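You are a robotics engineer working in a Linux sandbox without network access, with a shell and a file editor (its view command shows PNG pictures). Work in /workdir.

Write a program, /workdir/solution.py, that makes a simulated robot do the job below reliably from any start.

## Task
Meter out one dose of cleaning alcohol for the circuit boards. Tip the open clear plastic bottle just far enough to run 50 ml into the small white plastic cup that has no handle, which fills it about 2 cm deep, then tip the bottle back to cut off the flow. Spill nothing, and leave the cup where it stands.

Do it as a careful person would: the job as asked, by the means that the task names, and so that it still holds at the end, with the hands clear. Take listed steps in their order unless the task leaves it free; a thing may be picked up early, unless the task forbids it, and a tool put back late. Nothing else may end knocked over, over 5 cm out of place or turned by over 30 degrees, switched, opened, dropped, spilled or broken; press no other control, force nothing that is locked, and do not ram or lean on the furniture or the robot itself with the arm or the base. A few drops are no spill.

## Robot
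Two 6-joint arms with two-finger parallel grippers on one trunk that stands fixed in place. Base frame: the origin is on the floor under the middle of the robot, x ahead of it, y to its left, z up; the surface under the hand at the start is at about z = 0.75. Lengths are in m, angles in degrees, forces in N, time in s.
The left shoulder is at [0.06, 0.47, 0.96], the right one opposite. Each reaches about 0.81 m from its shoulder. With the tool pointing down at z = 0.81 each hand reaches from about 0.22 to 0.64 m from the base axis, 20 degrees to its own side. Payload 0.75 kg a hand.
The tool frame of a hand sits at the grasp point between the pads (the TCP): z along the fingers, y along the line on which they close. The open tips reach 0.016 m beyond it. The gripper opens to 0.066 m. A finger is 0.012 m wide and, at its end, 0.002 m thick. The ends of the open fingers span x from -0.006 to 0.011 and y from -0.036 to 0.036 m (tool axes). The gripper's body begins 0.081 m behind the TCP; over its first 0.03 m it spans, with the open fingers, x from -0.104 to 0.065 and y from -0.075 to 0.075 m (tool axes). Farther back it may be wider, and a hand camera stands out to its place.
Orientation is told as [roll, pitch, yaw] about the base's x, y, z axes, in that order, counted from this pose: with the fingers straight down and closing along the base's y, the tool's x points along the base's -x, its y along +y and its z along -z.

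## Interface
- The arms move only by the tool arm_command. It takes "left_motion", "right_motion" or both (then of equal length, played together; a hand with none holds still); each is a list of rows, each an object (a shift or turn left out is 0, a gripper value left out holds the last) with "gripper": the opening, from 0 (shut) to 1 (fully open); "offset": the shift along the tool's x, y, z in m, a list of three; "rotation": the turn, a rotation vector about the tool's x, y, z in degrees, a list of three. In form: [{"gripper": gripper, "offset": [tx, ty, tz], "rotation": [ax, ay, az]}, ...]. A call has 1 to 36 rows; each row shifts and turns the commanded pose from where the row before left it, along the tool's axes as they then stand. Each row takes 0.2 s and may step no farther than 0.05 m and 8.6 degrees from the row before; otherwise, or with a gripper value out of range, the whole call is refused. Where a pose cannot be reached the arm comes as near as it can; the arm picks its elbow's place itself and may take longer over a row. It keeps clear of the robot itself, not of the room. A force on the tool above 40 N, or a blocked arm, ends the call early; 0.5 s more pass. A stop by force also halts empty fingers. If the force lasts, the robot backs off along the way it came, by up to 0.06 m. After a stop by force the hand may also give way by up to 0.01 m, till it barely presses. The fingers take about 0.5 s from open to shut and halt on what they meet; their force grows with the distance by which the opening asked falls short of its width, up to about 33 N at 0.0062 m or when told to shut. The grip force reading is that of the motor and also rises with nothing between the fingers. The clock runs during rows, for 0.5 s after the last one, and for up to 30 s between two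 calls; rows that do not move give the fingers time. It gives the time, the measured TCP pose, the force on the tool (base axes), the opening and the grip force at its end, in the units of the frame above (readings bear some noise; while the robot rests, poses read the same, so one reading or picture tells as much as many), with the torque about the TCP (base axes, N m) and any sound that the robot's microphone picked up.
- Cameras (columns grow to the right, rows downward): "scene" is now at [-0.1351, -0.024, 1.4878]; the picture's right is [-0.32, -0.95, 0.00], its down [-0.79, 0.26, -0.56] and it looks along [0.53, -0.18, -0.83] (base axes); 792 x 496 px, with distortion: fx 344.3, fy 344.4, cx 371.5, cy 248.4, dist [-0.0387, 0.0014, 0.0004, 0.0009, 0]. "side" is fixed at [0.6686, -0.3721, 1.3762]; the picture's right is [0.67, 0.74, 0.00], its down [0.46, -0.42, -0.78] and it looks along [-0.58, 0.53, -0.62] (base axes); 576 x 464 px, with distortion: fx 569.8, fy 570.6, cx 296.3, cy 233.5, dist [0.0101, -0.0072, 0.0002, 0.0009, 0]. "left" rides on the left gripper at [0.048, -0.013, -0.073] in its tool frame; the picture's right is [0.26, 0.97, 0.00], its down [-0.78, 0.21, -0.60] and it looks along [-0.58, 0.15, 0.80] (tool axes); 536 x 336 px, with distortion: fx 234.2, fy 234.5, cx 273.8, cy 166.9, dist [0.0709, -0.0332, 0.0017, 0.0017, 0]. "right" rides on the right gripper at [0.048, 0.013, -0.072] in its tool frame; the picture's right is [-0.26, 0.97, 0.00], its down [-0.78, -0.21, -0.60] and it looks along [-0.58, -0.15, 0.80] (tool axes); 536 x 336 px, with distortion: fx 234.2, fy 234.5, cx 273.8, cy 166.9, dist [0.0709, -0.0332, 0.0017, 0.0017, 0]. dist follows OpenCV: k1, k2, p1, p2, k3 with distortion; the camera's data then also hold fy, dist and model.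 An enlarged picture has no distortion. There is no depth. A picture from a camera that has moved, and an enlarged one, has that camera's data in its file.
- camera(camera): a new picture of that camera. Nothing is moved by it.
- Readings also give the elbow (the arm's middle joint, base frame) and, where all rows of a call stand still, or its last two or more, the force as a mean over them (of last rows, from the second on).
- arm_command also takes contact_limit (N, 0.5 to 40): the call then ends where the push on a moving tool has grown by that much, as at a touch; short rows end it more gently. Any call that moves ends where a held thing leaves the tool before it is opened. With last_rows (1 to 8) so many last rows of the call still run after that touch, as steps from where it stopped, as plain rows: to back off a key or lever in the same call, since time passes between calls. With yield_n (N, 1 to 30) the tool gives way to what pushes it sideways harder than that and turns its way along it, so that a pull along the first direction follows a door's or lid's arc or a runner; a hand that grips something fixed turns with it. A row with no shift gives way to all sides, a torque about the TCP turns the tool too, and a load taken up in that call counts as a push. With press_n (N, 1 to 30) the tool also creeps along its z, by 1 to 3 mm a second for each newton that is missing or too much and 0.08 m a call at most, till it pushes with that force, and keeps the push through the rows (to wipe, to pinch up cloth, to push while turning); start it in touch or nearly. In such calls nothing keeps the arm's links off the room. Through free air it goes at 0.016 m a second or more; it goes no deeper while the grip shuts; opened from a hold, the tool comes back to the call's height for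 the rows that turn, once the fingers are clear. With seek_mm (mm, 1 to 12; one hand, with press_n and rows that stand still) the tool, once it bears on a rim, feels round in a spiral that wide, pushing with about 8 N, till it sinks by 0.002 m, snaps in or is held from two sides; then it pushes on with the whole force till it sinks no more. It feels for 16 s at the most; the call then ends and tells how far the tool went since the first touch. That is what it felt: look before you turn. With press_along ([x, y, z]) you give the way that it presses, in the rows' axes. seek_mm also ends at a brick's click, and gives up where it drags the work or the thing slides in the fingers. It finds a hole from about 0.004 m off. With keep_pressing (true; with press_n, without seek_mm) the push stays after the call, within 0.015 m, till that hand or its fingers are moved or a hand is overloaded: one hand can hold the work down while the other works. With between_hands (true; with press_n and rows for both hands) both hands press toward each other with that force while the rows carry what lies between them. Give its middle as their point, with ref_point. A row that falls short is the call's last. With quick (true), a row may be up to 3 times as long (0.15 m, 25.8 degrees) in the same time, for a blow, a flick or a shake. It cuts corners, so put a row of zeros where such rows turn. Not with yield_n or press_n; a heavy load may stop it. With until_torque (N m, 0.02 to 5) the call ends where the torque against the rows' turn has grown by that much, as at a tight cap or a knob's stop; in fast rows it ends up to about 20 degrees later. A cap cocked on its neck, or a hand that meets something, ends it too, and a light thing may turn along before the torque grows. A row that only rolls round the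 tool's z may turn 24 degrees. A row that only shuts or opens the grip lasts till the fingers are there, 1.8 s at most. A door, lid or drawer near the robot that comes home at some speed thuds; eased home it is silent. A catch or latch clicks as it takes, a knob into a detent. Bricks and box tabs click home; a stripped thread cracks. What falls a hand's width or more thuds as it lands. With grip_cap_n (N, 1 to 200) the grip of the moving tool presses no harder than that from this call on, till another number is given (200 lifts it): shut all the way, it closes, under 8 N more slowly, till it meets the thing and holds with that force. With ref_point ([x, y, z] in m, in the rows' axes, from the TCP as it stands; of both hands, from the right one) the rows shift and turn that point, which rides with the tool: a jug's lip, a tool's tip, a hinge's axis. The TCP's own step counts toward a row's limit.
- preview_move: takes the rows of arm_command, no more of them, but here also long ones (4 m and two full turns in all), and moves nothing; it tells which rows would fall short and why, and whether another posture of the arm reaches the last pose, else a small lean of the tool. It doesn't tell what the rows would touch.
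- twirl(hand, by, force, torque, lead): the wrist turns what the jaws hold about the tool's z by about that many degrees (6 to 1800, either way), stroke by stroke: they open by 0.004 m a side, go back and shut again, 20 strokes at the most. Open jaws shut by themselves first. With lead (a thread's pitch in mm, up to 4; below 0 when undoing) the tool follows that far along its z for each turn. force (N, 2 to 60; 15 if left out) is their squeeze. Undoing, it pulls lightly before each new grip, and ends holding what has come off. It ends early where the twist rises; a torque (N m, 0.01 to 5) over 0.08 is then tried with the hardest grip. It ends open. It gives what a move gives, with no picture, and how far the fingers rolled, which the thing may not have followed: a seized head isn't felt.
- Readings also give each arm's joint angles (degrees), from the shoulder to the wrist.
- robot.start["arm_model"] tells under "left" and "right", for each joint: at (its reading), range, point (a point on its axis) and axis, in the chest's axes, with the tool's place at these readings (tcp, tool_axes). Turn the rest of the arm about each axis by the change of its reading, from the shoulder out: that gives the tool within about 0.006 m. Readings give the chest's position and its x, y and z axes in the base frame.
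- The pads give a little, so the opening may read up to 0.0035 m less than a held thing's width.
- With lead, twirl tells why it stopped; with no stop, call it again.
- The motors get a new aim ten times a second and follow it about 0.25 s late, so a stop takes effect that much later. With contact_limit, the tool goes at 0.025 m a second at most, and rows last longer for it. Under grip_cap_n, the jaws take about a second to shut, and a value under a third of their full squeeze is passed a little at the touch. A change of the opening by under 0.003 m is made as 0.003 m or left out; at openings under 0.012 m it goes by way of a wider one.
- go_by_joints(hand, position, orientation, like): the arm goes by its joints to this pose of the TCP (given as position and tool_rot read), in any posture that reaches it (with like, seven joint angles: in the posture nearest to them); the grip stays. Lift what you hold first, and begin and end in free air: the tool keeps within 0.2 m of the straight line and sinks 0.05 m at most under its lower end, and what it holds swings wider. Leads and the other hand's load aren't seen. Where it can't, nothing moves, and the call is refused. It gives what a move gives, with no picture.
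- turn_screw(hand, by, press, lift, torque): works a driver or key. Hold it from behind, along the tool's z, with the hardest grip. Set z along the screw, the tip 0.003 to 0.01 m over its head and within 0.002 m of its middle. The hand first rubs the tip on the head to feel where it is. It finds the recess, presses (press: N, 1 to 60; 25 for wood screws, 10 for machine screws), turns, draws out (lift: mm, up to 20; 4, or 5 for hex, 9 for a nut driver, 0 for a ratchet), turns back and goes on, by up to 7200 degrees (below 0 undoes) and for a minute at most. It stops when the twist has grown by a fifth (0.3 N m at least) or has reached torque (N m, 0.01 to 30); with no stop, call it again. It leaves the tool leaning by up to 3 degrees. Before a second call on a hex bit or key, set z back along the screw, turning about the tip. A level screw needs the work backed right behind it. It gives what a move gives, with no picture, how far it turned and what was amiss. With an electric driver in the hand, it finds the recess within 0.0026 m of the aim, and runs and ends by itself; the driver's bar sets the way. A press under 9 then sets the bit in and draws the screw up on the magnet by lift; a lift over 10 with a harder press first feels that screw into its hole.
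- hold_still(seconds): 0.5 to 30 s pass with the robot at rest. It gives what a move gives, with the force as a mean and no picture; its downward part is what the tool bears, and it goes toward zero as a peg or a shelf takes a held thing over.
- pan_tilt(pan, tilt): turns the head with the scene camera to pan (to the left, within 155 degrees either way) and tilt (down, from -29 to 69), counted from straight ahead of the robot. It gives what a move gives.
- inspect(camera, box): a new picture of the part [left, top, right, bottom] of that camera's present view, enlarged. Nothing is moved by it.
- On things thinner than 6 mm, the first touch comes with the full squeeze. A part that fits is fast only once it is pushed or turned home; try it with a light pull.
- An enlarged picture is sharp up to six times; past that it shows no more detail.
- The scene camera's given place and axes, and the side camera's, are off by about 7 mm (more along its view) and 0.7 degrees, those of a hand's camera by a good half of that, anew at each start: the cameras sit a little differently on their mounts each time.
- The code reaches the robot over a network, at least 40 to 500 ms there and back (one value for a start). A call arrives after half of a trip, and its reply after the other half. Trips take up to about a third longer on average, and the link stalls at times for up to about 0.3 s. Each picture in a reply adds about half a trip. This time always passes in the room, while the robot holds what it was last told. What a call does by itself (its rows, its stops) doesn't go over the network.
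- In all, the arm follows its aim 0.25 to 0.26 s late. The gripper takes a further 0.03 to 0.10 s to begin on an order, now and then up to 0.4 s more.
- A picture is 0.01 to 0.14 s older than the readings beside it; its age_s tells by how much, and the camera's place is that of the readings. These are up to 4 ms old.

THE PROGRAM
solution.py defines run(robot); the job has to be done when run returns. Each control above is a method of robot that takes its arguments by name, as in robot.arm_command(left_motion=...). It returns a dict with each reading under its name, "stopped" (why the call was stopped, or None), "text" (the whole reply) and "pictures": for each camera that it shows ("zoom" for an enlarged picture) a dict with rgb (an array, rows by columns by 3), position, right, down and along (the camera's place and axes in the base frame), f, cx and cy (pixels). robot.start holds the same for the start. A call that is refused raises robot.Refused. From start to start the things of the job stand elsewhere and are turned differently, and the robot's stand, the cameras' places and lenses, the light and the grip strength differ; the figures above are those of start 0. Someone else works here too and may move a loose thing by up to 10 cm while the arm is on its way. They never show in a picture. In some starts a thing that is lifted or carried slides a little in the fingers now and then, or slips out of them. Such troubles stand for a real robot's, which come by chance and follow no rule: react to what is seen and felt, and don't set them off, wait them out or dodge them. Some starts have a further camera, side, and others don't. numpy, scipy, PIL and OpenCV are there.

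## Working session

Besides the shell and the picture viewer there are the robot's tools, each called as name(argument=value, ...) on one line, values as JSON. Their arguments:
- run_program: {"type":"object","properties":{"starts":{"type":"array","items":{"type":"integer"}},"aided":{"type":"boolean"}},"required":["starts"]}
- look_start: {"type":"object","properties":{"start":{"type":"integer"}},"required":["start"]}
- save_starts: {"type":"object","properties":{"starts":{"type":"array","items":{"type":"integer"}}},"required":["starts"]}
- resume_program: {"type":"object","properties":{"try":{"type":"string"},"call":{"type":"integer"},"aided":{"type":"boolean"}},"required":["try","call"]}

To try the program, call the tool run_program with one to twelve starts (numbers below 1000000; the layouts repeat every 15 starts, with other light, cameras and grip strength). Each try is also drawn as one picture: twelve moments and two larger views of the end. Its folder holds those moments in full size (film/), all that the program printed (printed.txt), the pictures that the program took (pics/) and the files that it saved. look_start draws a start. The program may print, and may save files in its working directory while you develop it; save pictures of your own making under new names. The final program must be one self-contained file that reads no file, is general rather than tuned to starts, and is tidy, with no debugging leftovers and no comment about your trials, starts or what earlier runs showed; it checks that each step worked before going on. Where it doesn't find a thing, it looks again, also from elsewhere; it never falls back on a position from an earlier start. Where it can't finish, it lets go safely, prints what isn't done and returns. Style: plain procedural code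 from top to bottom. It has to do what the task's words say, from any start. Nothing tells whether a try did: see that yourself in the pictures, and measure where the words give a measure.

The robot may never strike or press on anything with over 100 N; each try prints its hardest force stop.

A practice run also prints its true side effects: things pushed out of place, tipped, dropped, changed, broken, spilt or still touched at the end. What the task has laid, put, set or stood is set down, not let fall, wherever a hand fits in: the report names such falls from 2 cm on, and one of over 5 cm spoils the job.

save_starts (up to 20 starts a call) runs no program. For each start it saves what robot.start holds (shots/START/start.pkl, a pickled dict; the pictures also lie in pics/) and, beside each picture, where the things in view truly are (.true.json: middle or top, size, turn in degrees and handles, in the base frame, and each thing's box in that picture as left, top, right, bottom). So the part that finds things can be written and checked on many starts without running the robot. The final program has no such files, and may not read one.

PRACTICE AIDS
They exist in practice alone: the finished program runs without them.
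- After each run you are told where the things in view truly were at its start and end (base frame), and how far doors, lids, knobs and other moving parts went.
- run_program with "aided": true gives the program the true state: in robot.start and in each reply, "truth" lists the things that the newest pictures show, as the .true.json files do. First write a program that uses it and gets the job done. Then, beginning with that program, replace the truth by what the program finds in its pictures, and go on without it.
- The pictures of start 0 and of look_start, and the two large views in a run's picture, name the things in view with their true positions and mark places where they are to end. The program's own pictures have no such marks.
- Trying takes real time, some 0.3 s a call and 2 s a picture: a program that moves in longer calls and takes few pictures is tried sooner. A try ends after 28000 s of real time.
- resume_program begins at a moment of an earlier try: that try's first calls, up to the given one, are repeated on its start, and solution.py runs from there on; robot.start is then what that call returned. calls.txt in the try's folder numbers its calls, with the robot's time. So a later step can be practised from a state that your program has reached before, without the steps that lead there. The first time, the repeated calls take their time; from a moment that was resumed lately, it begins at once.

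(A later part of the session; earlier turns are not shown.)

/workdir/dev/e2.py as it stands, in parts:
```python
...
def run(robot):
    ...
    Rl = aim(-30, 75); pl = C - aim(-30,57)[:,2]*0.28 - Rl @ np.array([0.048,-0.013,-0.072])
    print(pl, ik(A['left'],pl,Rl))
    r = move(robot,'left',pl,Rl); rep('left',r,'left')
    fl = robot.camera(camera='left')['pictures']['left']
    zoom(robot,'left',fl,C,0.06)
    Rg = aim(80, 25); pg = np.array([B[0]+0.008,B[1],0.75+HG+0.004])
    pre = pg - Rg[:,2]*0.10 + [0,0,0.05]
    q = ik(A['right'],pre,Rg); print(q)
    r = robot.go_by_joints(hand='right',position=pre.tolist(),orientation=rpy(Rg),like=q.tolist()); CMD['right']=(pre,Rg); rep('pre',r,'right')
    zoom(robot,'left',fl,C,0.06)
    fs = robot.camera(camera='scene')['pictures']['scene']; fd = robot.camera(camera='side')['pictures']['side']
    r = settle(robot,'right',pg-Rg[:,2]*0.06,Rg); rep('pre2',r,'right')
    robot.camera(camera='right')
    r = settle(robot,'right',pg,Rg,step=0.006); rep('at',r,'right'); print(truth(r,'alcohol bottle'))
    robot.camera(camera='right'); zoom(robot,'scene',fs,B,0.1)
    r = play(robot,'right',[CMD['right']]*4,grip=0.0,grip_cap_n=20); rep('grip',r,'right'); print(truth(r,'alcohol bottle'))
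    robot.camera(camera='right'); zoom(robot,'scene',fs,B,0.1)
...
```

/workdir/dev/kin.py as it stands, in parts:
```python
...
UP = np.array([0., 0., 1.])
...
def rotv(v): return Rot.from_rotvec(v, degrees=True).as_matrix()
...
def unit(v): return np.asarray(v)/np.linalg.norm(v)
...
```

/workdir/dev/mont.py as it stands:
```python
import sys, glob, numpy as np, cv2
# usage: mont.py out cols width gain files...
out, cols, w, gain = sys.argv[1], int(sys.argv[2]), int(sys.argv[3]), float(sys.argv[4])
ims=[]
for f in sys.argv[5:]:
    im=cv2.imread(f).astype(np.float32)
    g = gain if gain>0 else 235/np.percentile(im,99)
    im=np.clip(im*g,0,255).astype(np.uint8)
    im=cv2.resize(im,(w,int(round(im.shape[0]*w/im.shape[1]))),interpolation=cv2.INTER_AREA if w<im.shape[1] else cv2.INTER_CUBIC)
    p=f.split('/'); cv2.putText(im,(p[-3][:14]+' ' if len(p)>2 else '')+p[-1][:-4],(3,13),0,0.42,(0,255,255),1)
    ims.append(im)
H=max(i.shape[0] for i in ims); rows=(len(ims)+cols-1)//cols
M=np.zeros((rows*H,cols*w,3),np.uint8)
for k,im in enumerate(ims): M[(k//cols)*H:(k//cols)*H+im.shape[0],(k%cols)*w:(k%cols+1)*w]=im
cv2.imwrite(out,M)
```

run_program(starts=[0], aided=true)

```text
start 0: the program ran to its end; ended at 75 s after 77 calls; force stops 0; side effects: spilled 9 ml or g; something was spilt; picture: runs/005_start0/film.png
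truly, at the start (base frame, m): alcohol bottle middle [0.4, -0.102, 0.819], turned 129.0 degrees; weighing cup middle [0.35, 0.078, 0.778], turned 63.0 degrees; lid middle [0.4, -0.3, 0.758], turned -90.0 degrees; tester bay spring contact middle [0.542, -0.006, 0.772], slid to -0.0 (shut 0.0, open 0.002); rechargeable cell middle [0.567, 0.073, 0.761], turned -106.0 degrees; cell charger middle [0.575, -0.135, 0.764], turned -95.0 degrees; rechargeable cell middle [0.575, 0.127, 0.761], turned -104.0 degrees; rechargeable cell middle [0.574, 0.097, 0.761], turned -100.0 degrees; test button middle [0.577, -0.039, 0.769], slid to -0.0 (shut 0.0, open 0.003); cell tray middle [0.576, 0.112, 0.755], turned -101.0 degrees; rechargeable cell middle [0.587, 0.15, 0.761], turned -97.0 degrees; pliers middle [0.55, 0.275, 0.758], turned -76.0 degrees; cell tester middle [0.582, -0.018, 0.764], turned -81.0 degrees; charger switch middle [0.61, -0.172, 0.774], turned to -0.0 degrees (shut 0.0, open 40.0); steel dish middle [0.582, -0.27, 0.766], turned -90.0 degrees; mug middle [0.66, 0.25, 0.797], turned -50.0 degrees
truly, at the end (base frame, m): alcohol bottle middle [0.395, -0.101, 0.819], turned 127.0 degrees; weighing cup middle [0.349, 0.081, 0.778], turned 62.0 degrees; lid middle [0.4, -0.3, 0.758], turned -90.0 degrees; second charger bay spring contact middle [0.535, -0.158, 0.772], slid to -0.0 (shut 0.0, open 0.002); first charger bay spring contact middle [0.54, -0.106, 0.772], slid to -0.0 (shut 0.0, open 0.002); cell charger middle [0.575, -0.135, 0.764], turned -95.0 degrees; steel dish middle [0.582, -0.27, 0.766], turned -90.0 degrees; tester bay spring contact middle [0.542, -0.006, 0.772], slid to -0.0 (shut 0.0, open 0.002); test button middle [0.577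, -0.039, 0.769], slid to -0.0 (shut 0.0, open 0.003); cell tester middle [0.582, -0.018, 0.764], turned -81.0 degrees; circuit board middle [0.555, -0.395, 0.762], turned -86.0 degrees; rechargeable cell middle [0.567, 0.073, 0.761], turned -106.0 degrees; kitchen scale tare button middle [0.7, -0.079, 0.769], slid to -0.0 (shut 0.0, open 0.002); rechargeable cell middle [0.574, 0.097, 0.761], turned -100.0 degrees; rechargeable cell middle [0.575, 0.127, 0.761], turned -104.0 degrees; circuit board middle [0.665, -0.375, 0.762], turned -103.0 degrees
truly, parts that move: tester bay spring contact slides from 0 (shut) to 2 (open) mm: -0 at the start, -0 to -0 on the way, -0 at the end; test button slides from 0 (shut) to 3 (open) mm: -0 at the start, -0 to -0 on the way, -0 at the end; charger switch turns from 0 (shut) to 40 (open) degrees: -0 at the start, -0 to -0 on the way, -0 at the end; keypad double zero key slides from 0 (shut) to 3 (open) mm: -0 at the start, -0 to -0 on the way, -0 at the end; kitchen scale tare button slides from 0 (shut) to 2 (open) mm: -0 at the start, -0 to -0 on the way, -0 at the end; second charger bay spring contact slides from 0 (shut) to 2 (open) mm: -0 at the start, -0 to -0 on the way, -0 at the end; first charger bay spring contact slides from 0 (shut) to 2 (open) mm: -0 at the start, -0 to -0 on the way, -0 at the end
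 -53.9, 43.6, -7.2] F [-7.9, -18.7, 2.5] gap 0.0535 18.1
{'name': 'alcohol bottle', 'centre': [0.374, 0.033, 0.848], 'size': [0.056, 0.056, 0.138], 'yaw': 135.0, 'tilt': 74, 'foot_top_z': [0.802, 0.894]}
80 t 39.3 err [-1.5043 -5.6988 -9.9655] [-0.3  1.  -0.3] q [66.7, 40.8, 0.0, 80.9, -54.9, 46.0, -8.2] F [-5.9, -19.0, 2.2] gap 0.0535 17.6
{'name': 'alcohol bottle', 'centre': [0.376, 0.033, 0.849], 'size': [0.056, 0.056, 0.138], 'yaw': 137.0, 'tilt': 77, 'foot_top_z': [0.806, 0.892]}
83 t 42.3 err [ -1.1793  -6.0345 -10.601 ] [-0.5  0.8 -0.5] q [67.5, 41.8, 0.0, 79.5, -56.3, 49.1, -9.0] F [-7.6, -19.1, 2.5] gap 0.0535 18.2
{'name': 'alcohol bottle', 'centre': [0.375, 0.034, 0.85], 'size': [0.056, 0.056, 0.138], 'yaw': 140.0, 'tilt': 80, 'foot_top_z': [0.81, 0.89]}
86 t 45.3 err [ -1.7301  -6.0475 -10.5285] [-0.7  0.8 -0.3] q [68.2, 42.5, 0.0, 78.2, -57.4, 51.9, -10.2] F [-7.1, -19.0, 1.7] gap 0.0535 17.3
{'name': 'alcohol bottle', 'centre': [0.375, 0.034, 0.851], 'size': [0.056, 0.056, 0.138], 'yaw': 147.0, 'tilt': 84, 'foot_top_z': [0.815, 0.887]}
89 t 48.3 err [ -1.7573  -5.4372 -11.3368] [-0.6  1.  -0.5] q [68.9, 43.5, 0.0, 76.6, -58.3, 54.6, -11.3] F [-6.1, -19.7, 2.1] gap 0.0535 17.4
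{'name': 'alcohol bottle', 'centre': [0.375, 0.034, 0.853], 'size': [0.056, 0.056, 0.138], 'yaw': 159.0, 'tilt': 86, 'foot_top_z': [0.819, 0.886]}
92 t 51.3 err [ -1.8615  -5.0024 -10.7145] [-0.6  0.9 -0.3] q [69.6, 44.4, 0.0, 75.3, -59.7, 57.1, -12.5] F [-6.4, -18.1, 1.2] gap 0.0535 18.1
{'name': 'alcohol bottle', 'centre': [0.374, 0.035, 0.855], 'size': [0.056, 0.056, 0.138], 'yaw': -156.0, 'tilt': 89, 'foot_top_z': [0.825, 0.884]}
95 t 54.5 err [ -1.0438  -4.8417 -10.6506] [-0.5  0.9 -0.3] q [70.2, 45.4, 0.0, 73.7, -60.9, 59.7, -13.8] F [-5.9, -20.9, 1.2] gap 0.0535 17.7
{'name': 'alcohol bottle', 'centre': [0.375, 0.036, 0.857], 'size': [0.056, 0.056, 0.138], 'yaw': -92.0, 'tilt': 93, 'foot_top_z': [0.825, 0.889]}
98 t 57.5 err [ -1.4057  -4.653  -10.3339] [-0.6  0.9 -0.3] q [70.9, 46.4, 0.0, 72.0, -61.8, 62.6, -15.5] F [-6.6, -20.8, 2.1] gap 0.0535 18.7
{'name': 'alcohol bottle', 'centre': [0.374, 0.037, 0.86], 'size': [0.056, 0.056, 0.138], 'yaw': -75.0, 'tilt': 95, 'foot_top_z': [0.824, 0.896]}
0 t 66.5 err [-1.0916  0.2631 -3.1   ] [-0.8 -0.3 -0. ] q [42.3, 36.0, 0.0, 101.5, 113.0, 36.5, -136.9] F [2.4, 3.4, 4.3] gap 0.0532 19.4
down t 71.0 err [-4.2 -1.5 -0.4] [-0.2  0.5 -0. ] q [31.1, 36.6, 0.0, 115.8, 115.5, 49.3, -152.0] F [-11.4, -5.1, 12.5] gap 0.0535 19.0
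```

```bash
cd /workdir; P=runs/005_start0/pics; ls $P/*.png | xargs -n1 basename | tr '\n' ' '; F=($(ls $P/*zoom.png)); L=""; for i in 4 6 8 10 12 14 16 18 20; do L="$L ${F[$i]}"; done; python3 dev/mont.py /tmp/m.png 3 536 0 $L ${F[22]} ${F[23]} ${F[19]}
```

```text
000_left.png 000_right.png 000_scene.png 000_side.png 003_left.png 004_zoom.png 007_zoom.png 008_scene.png 009_side.png 013_right.png 018_right.png 019_zoom.png 021_right.png 022_zoom.png 025_right.png 029_right.png 030_left.png 031_side.png 032_scene.png 039_zoom.png 041_zoom.png 043_zoom.png 045_zoom.png 048_zoom.png 050_zoom.png 052_zoom.png 054_zoom.png 057_zoom.png 059_zoom.png 061_zoom.png 063_zoom.png 066_zoom.png 068_zoom.png 070_zoom.png 072_zoom.png 075_zoom.png 077_zoom.png 080_zoom.png 081_zoom.png 082_zoom.png 088_zoom.png 
```

View /tmp/m.png

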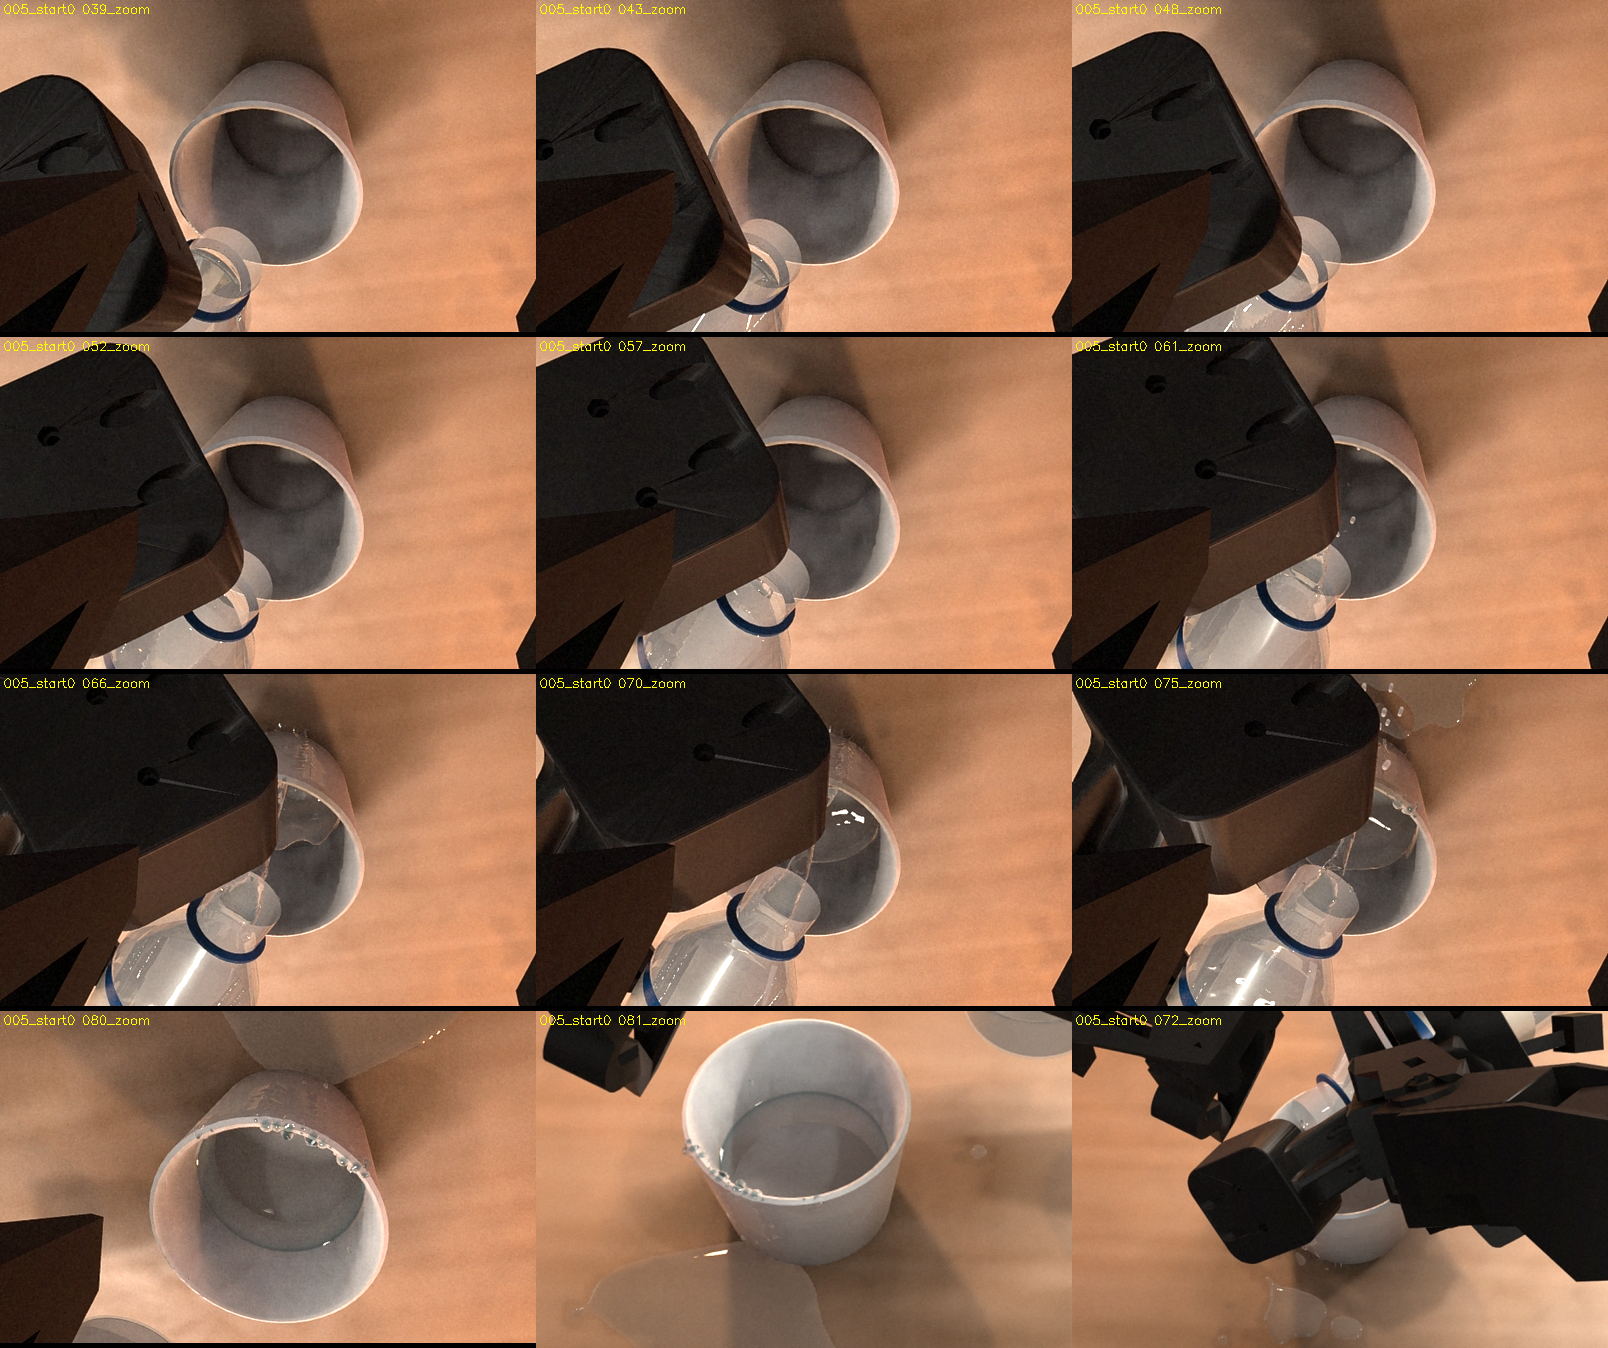

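```bash
cd /workdir; P=runs/005_start0/pics; python3 dev/mont.py /tmp/m.png 2 800 0 $P/066_zoom.png $P/075_zoom.png $P/080_zoom.png $P/081_zoom.png $P/082_zoom.png $P/088_zoom.png; grep -E "^(grip|lift|at|by|60|62|74)" -A1 runs/005_start0/printed.txt | cut -c1-170
```

```text
at t 14.3 err [-3.5  -4.14 -8.61] [-0.5  0.9 -0.2] q [30.9, 37.3, 0.0, 115.0, 114.9, 48.8, -151.2] F [-9.4, -6.3, 3.9] gap 0.0661 0.1
{'name': 'alcohol bottle', 'centre': [0.4, -0.102, 0.819], 'size': [0.056, 0.056, 0.138], 'yaw': 129.0, 'tilt': 0, 'foot_top_z': [0.75, 0.888]}
grip t 16.6 err [-3.2  -3.74 -9.01] [-0.7  0.9 -0.4] q [31.0, 37.3, 0.0, 114.8, 114.9, 48.5, -151.0] F [-5.6, -5.2, 2.2] gap 0.0538 18.3
{'name': 'alcohol bottle', 'centre': [0.398, -0.102, 0.819], 'size': [0.056, 0.056, 0.138], 'yaw': 129.0, 'tilt': 0, 'foot_top_z': [0.75, 0.888]}
lift t 18.2 err [ -4.1  -1.9 -22.3] [-1.5  1.9  0.1] q [31.0, 33.9, 0.0, 115.7, 111.4, 47.1, -146.4] F [10.2, 7.0, -13.4] gap 0.0538 18.1
{'name': 'alcohol bottle', 'centre': [0.395, -0.103, 0.836], 'size': [0.056, 0.056, 0.138], 'yaw': 129.0, 'tilt': 1, 'foot_top_z': [0.766, 0.906]}
by t 20.3 err [-3.7916 -5.5369 -8.4   ] [-0.8  0.7  0.2] q [41.7, 36.1, 0.0, 102.7, 113.1, 37.7, -137.0] F [-11.0, -10.8, 4.2] gap 0.0535 17.5
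60 t 26.9 err [ -2.2487  -5.379  -10.6253] [-0.7  0.9 -0. ] q [61.0, 35.6, 0.0, 89.0, -43.4, 27.4, -8.1] F [-7.2, -16.3, 3.7] gap 0.0535 17.8
62 t 28.6 err [ -2.4794  -4.9774 -10.1181] [-0.9  0.7 -0. ] q [62.0, 36.3, 0.0, 87.9, -45.5, 29.7, -7.1] F [-6.6, -16.3, 2.8] gap 0.0535 17.1
65 t 29.7 err [ -1.5773  -5.7651 -10.3646] [-0.5  1.2 -0.5] q [63.1, 37.3, 0.0, 86.3, -46.8, 32.8, -6.8] F [-6.6, -16.4, 3.7] gap 0.0535 17.3
--
74 t 33.3 err [-2.7821 -5.4589 -9.8161] [-0.8  0.7 -0.3] q [65.5, 39.3, 0.0, 83.1, -52.3, 41.3, -7.1] F [-6.7, -16.8, 1.7] gap 0.0535 17.7
{'name': 'alcohol bottle', 'centre': [0.373, 0.033, 0.849], 'size': [0.056, 0.056, 0.138], 'yaw': 134.0, 'tilt': 72, 'foot_top_z': [0.8, 0.898]}
```

View /tmp/m.png

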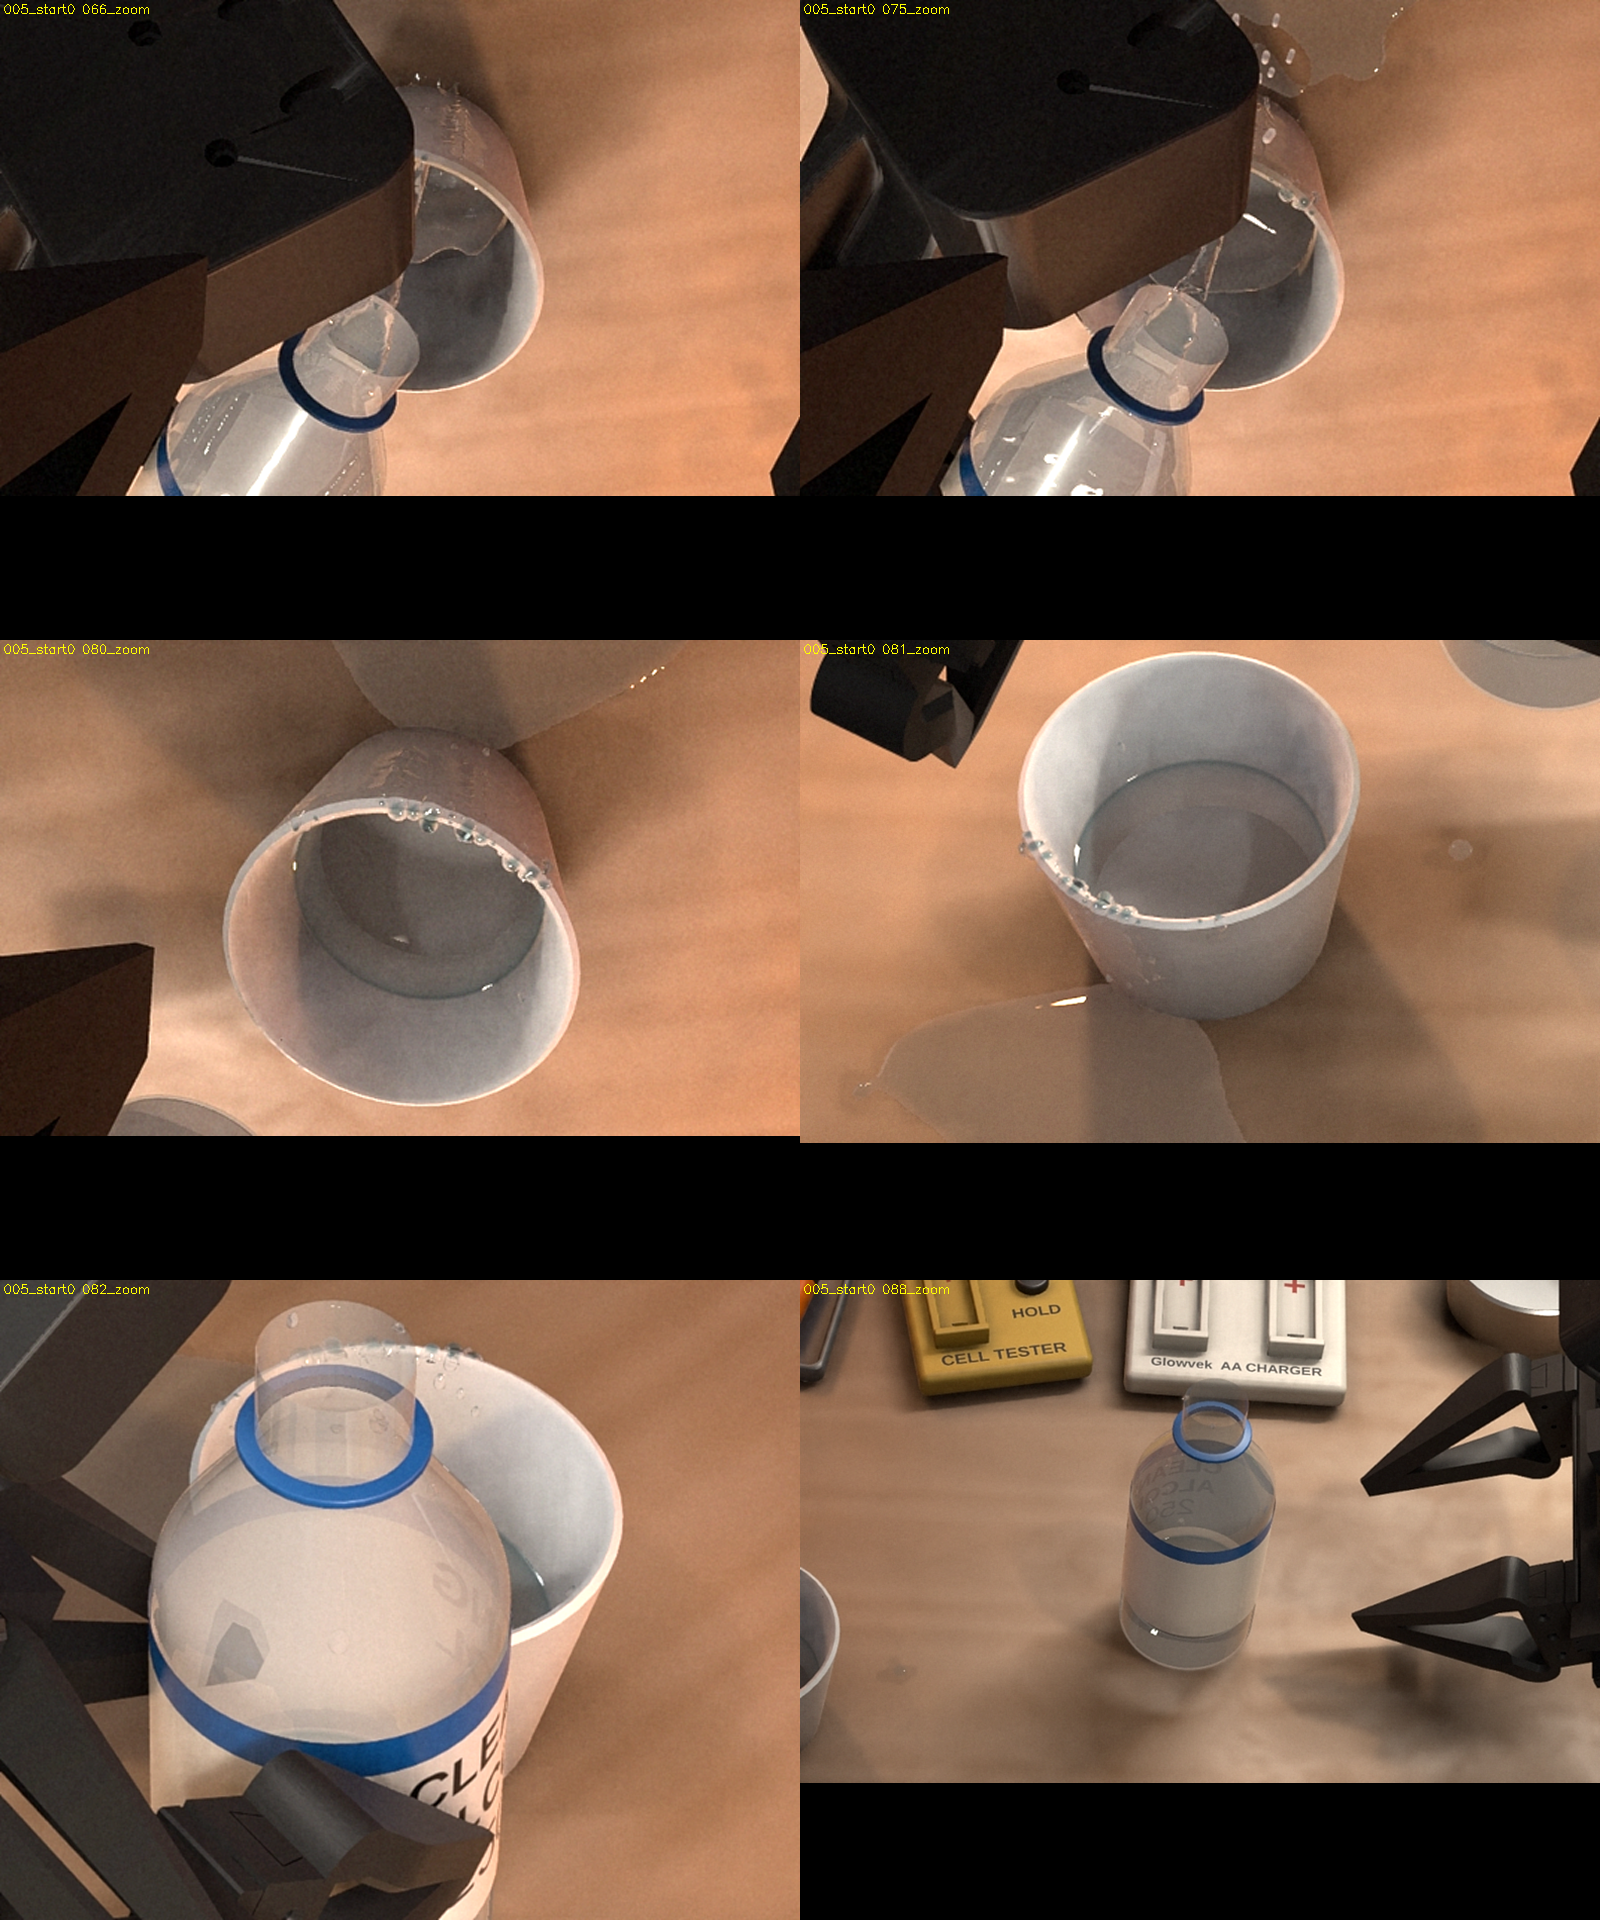

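```bash
cd /workdir/dev; cat > util.py <<'EOF'
import json, numpy as np, cv2
def load(path):
    path = path.replace('.png','')
    c = json.load(open(path+'.json'))
    for k in ('position','right','down','along','dist'):
        if k in c: c[k] = np.array(c[k], float)
    c['rgb'] = cv2.imread(path+'.png')[:,:,::-1].copy()
    return c
def bright(rgb, s=1):
    im = rgb[:,:,::-1].astype(np.float32); im = np.clip(im*235/np.percentile(im,99),0,255).astype(np.uint8)
    return cv2.resize(im,None,fx=s,fy=s,interpolation=cv2.INTER_CUBIC) if s!=1 else np.ascontiguousarray(im)
def dots(im, uv, col, s=1, r=1):
    for u,v in np.reshape(uv,(-1,2)):
        if np.isfinite(u) and abs(u)<1e4 and abs(v)<1e4: cv2.circle(im,(int(((u+.5)*s-.5)*16),int(((v+.5)*s-.5)*16)),int(r*16),col,-1,cv2.LINE_AA,4)
def tile(ims, cols, path):
    H=max(i.shape[0] for i in ims); W=max(i.shape[1] for i in ims); rows=(len(ims)+cols-1)//cols
    M=np.zeros((rows*H,cols*W,3),np.uint8)
    for k,im in enumerate(ims): M[(k//cols)*H:(k//cols)*H+im.shape[0],(k%cols)*W:(k%cols)*W+im.shape[1]]=im
    cv2.imwrite(path,M)
def grid(im, x0, y0, s, step=20):
    h,w=im.shape[:2]
    for x in range((x0//step+1)*step, x0+w//s, step):
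        X=int((x-x0+.5)*s); cv2.line(im,(X,0),(X,8),(0,255,0),1); cv2.putText(im,str(x),(X-12,20),0,0.35,(0,255,0),1)
    for y in range((y0//step+1)*step, y0+h//s, step):
        Y=int((y-y0+.5)*s); cv2.line(im,(0,Y),(8,Y),(0,255,0),1); cv2.putText(im,str(y),(10,Y+4),0,0.35,(0,255,0),1)
EOF
python3 - <<'EOF'
from util import *
a=load('../runs/003_start0/pics/011_zoom'); b=load('../runs/002_start0/pics/003_zoom')
i1=bright(a['rgb'][60:330,150:420],3); grid(i1,150,60,3)
i2=bright(b['rgb'][95:365,155:425],3); grid(i2,155,95,3)
tile([i1,i2],2,'/tmp/m.png')
EOF
```

```text
(no output)
```

View /tmp/m.png

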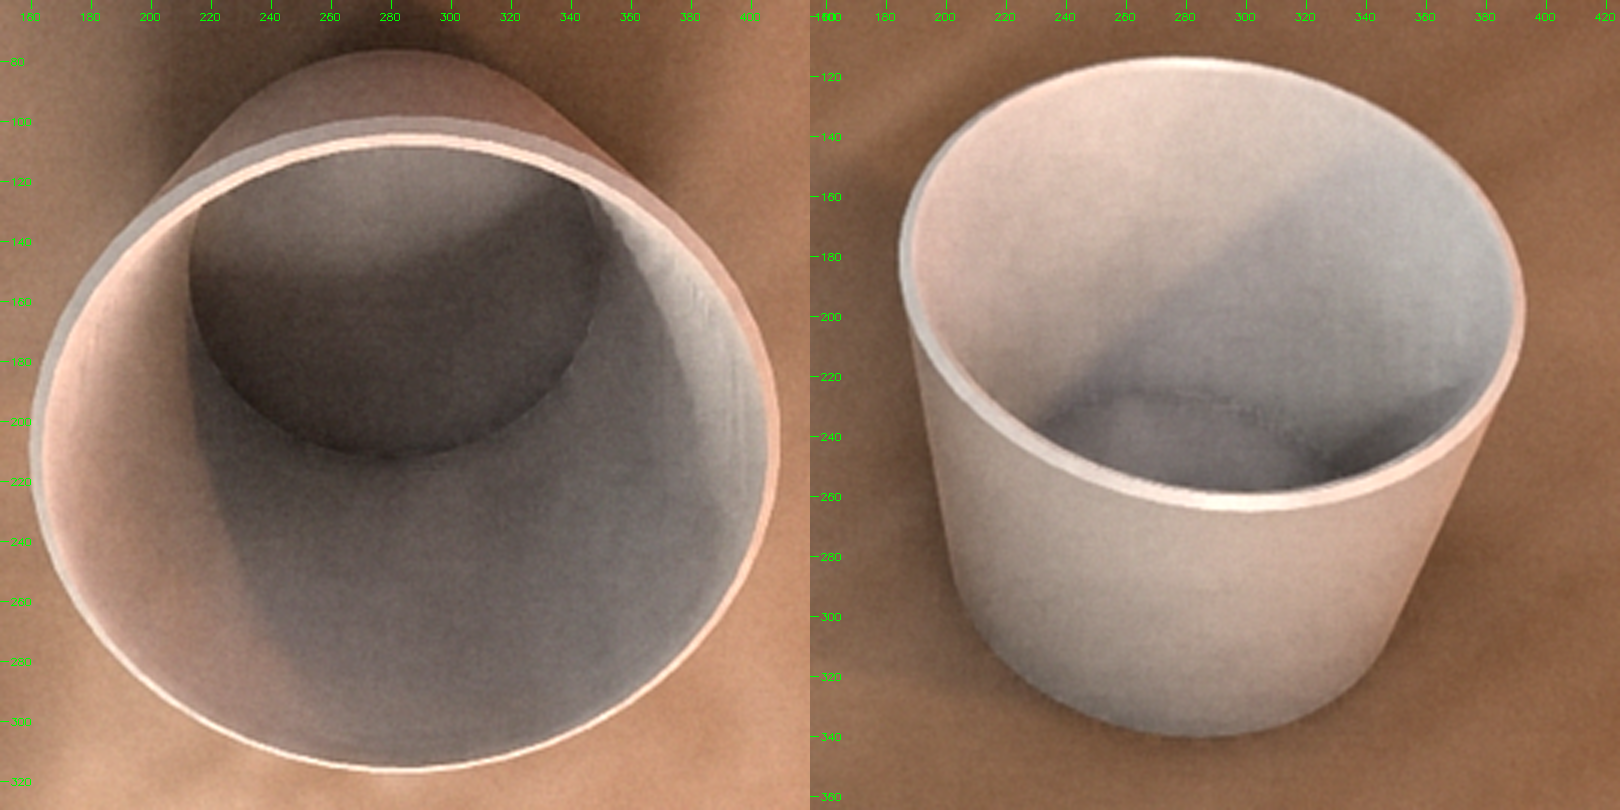

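```bash
cd /workdir/dev; cat > vis.py <<'EOF'
from scipy.ndimage import map_coordinates
from scipy.optimize import least_squares
CUP = dict(rim_r=0.0395, rim_z=0.0555, foot_r=0.029, in_r=0.038, in_z=0.0555, floor_r=0.027, floor_z=0.002)
BOT = dict(r=0.028, label_z=0.025, lo_z=0.075, hi_z=0.081, ring_r=0.0165, ring_z=0.12, ring_t=0.0015, mouth_r=0.0135, h=0.138)
def project(cam, X):
    d = np.asarray(X, float) - cam['position']
    z = np.maximum(d @ cam['along'], 1e-3)
    x, y = d @ cam['right'] / z, d @ cam['down'] / z
    if 'dist' in cam:
        k1, k2, p1, p2, k3 = cam['dist']
        r2 = np.minimum(x * x + y * y, 2.2)
        k = 1 + r2 * (k1 + r2 * (k2 + r2 * k3))
        x, y = x * k + 2 * p1 * x * y + p2 * (r2 + 2 * x * x), y * k + p1 * (r2 + 2 * y * y) + 2 * p2 * x * y
    return np.stack([cam['cx'] + cam['f'] * x, cam['cy'] + cam.get('fy', cam['f']) * y], -1)
def channels(cam, blur=1.0):
    rgb = cv2.GaussianBlur(cam['rgb'].astype(np.float32), (0, 0), blur) + 6
    return np.log(rgb.mean(2)), np.log(rgb[..., 2] / rgb[..., 0])
def sample(image, uv):
    return map_coordinates(image, [uv[..., 1], uv[..., 0]], order=1, cval=np.nan)
def facing(cam, foot, axis):
    d = cam['position'] - foot
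    e1 = unit(d - axis * (d @ axis))
    return np.array([e1, np.cross(axis, e1), axis]), d @ e1, d @ axis
def arc(r, z, a0, a1, n, out, kind):
    """out: (radial, axial) direction towards the far side of the edge"""
    a = np.radians(np.linspace(a0, a1, n)); c, s, o = np.cos(a), np.sin(a), np.zeros(n)
    return np.c_[r * c, r * s, o + z, -s, c, o, out[0] * c, out[0] * s, o + out[1], o + kind]
def flank(r0, z0, r1, z1, ang, n, kind):
    t = np.linspace(0, 1, n); r, z, o = r0 + (r1 - r0) * t, z0 + (z1 - z0) * t, np.zeros(n)
    return np.vstack([np.c_[r * c, r * s, z, o + (r1 - r0) * c, o + (r1 - r0) * s, o + z1 - z0, o + c, o + s, o, o + kind]
                      for c, s in ((np.cos(np.radians(g)), np.sin(np.radians(g))) for g in (ang, -ang))])
COOL, LIGHT, ANY, DARK = 0, 1, 2, 3
def cup_edges(rho, h, S=CUP):
    k = (S['rim_r'] - S['foot_r']) / S['rim_z']
    g = np.degrees(np.arccos(np.clip((S['foot_r'] + k * h) / rho, -0.95, 0.95)))
    return np.vstack([arc(S['rim_r'], S['rim_z'], g + 5, 355 - g, 60, (1, 0), COOL),
                      arc(S['foot_r'], 0, -g + 8, g - 8, 22, (1, 0), COOL),
                      flank(*np.array([[S['foot_r'] + k * z, z] for z in (0.005, 0.046)]).ravel(), g, 10, COOL),
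                      arc(S['in_r'], S['in_z'], -45, 45, 22, (-1, 0), LIGHT)])
def bottle_edges(rho, h, S=BOT):
    g = np.degrees(np.arccos(min(S['r'] / rho, 0.95)))
    return np.vstack([arc(S['r'], S['lo_z'], -g + 8, g - 8, 30, (0, -1), COOL),
                      arc(S['r'], S['hi_z'], -g + 8, g - 8, 30, (0, 1), COOL),
                      arc(S['r'], S['label_z'], -g + 10, g - 10, 16, (0, -1), ANY),
                      flank(S['r'], S['label_z'] + 0.003, S['r'], S['lo_z'] - 0.002, g, 14, ANY),
                      flank(S['r'], S['lo_z'] + 0.001, S['r'], S['hi_z'] - 0.001, g, 4, COOL),
                      arc(S['ring_r'], S['ring_z'] - S['ring_t'], -100, 100, 24, (1, -0.5), COOL)])
def place(cam, model, foot, axis):
    F, rho, h = facing(cam, foot, axis); E = model(rho, h)
    P = foot + E[:, :3] @ F; uv = project(cam, P)
    t = project(cam, P + 1e-4 * E[:, 3:6] @ F) - uv
    n = np.c_[t[:, 1], -t[:, 0]] / (np.linalg.norm(t, axis=1, keepdims=True) + 1e-12)
    n *= np.sign(((project(cam, P + 1e-4 * E[:, 6:9] @ F) - uv) * n).sum(1, keepdims=True))
    return P, uv, n, E[:, 9]
def contrast(chans, uv, n, kind, gap):
    dl, dc = (sample(c, uv - gap * n) - sample(c, uv + gap * n) for c in chans)
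    both = np.hypot(dl, dc)
    s = np.select([kind == COOL, kind == LIGHT, kind == DARK], [np.where(dc > 0, np.minimum(both, 2 * dc), dc), dl, -dl], both)
    return np.nan_to_num(s)
def snap(chans, uv, n, kind, reach, least=0.05):
    t = np.arange(-reach, reach + 0.01, 0.5)
    s = contrast(chans, uv[:, None] + t[None, :, None] * n[:, None], n[:, None], kind[:, None], 1.0)
    i = np.argmax((s * (1 - 0.4 * (t / reach) ** 2))[:, 1:-1], 1) + 1; j = np.arange(len(i))
    a, b, c = s[j, i - 1], s[j, i], s[j, i + 1]
    off = t[i] + 0.5 * np.clip(0.5 * (a - c) / np.minimum(a - 2 * b + c, -1e-6), -1, 1)
    return off, (b > least) & (b >= a) & (b >= c)
def fit(cam, model, foot, axis, reaches, shift_sd=(0.03, 0.03, 0.03), tilt_sd=4.0, blur=1.0):
    chans = channels(cam, blur); foot0, axis0 = foot, axis
    for reach in reaches:
        P, uv, n, kind = place(cam, model, foot, axis)
        off, ok = snap(chans, uv, n, kind, reach)
        F = facing(cam, foot, axis)[0]; mid = P.mean(0); soft = max(0.7, reach / 5)
        def moved(x, X): return (X - mid) @ rotv(x[3:] @ F[:2]).T + mid + x[:3] / 1000
        def misfit(x):
            e = (((project(cam, moved(x, P)) - uv) * n).sum(1) - off)[ok] / soft
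            return np.r_[np.sign(e) * np.sqrt(np.log1p(e * e)), (moved(x, foot) - foot0) / shift_sd,
                         (rotv(x[3:] @ F[:2]) @ axis - axis0) / np.radians(tilt_sd)]
        x = least_squares(misfit, np.zeros(5), diff_step=None, max_nfev=25).x
        foot, axis = moved(x, foot), rotv(x[3:] @ F[:2]) @ axis
    P, uv, n, kind = place(cam, model, foot, axis)
    off, ok = snap(chans, uv, n, kind, 3)
    return foot, axis, ok & (np.abs(off) < 1.5)
EOF
cat > t1.py <<'EOF'
from util import *
exec(open('kin.py').read()); exec(open('vis.py').read())
np.set_printoptions(precision=4,suppress=True,linewidth=200)
def show(c,model,foot,axis,good,s=1):
    im=bright(c['rgb'],s); P,uv,n,k=place(c,model,foot,axis)
    dots(im,uv[good],(0,255,0),s); dots(im,uv[~good],(0,0,255),s); return im
def coarse(c,model,foot,axis,W=60,step=2):
    ch=channels(c,2.5); P,uv,n,k=place(c,model,foot,axis)
    g=np.stack(np.meshgrid(np.arange(-W,W+1,step),np.arange(-W,W+1,step)),-1).reshape(-1,2)
    s=np.clip(contrast(ch,uv[None]+g[:,None],n[None],k[None],3),-.2,.25).mean(1)
    du,dv=g[s.argmax()]; z=(P.mean(0)-c['position'])@c['along']
    return foot+(du*c['right']+dv*c['down'])*z/c['f']
if __name__=='__main__':
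  ims=[]
  for f in ['002_start0/pics/002_zoom','002_start0/pics/003_zoom','003_start0/pics/011_zoom','005_start0/pics/004_zoom']:
    c=load('../runs/'+f); foot=coarse(c,cup_edges,np.array([.35,.078,.75]),UP,100,3)
    foot,axis,good=fit(c,cup_edges,foot,UP,(12,8,5,3,3)); print(f,foot,axis,good.mean()); ims.append(show(c,cup_edges,foot,axis,good))
  for f in ['002_start0/pics/001_zoom','003_start0/pics/019_zoom']:
    c=load('../runs/'+f); foot=coarse(c,bottle_edges,np.array([.4,-.102,.75]),UP,100,3)
    foot,axis,good=fit(c,bottle_edges,foot,UP,(12,8,5,3,3)); print(f,foot,axis,good.mean()); ims.append(show(c,bottle_edges,foot,axis,good))
  tile(ims,2,'/tmp/m.png')
EOF
python3 t1.py
```

```text
002_start0/pics/002_zoom [0.359  0.0712 0.7551] [0.027  0.0161 0.9995] 0.8629032258064516
002_start0/pics/003_zoom [0.3482 0.0758 0.7482] [-0.0209  0.0196  0.9996] 0.8629032258064516
003_start0/pics/011_zoom [0.3558 0.08   0.7539] [-0.0086 -0.0376  0.9993] 0.7096774193548387
005_start0/pics/004_zoom [0.3545 0.0779 0.7565] [-0.0072 -0.0215  0.9997] 0.8064516129032258
002_start0/pics/001_zoom [ 0.4075 -0.1066  0.7609] [-0.0161  0.0114  0.9998] 0.47058823529411764
003_start0/pics/019_zoom [ 0.4129 -0.1005  0.7651] [ 0.0413 -0.0137  0.9991] 0.5367647058823529
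```

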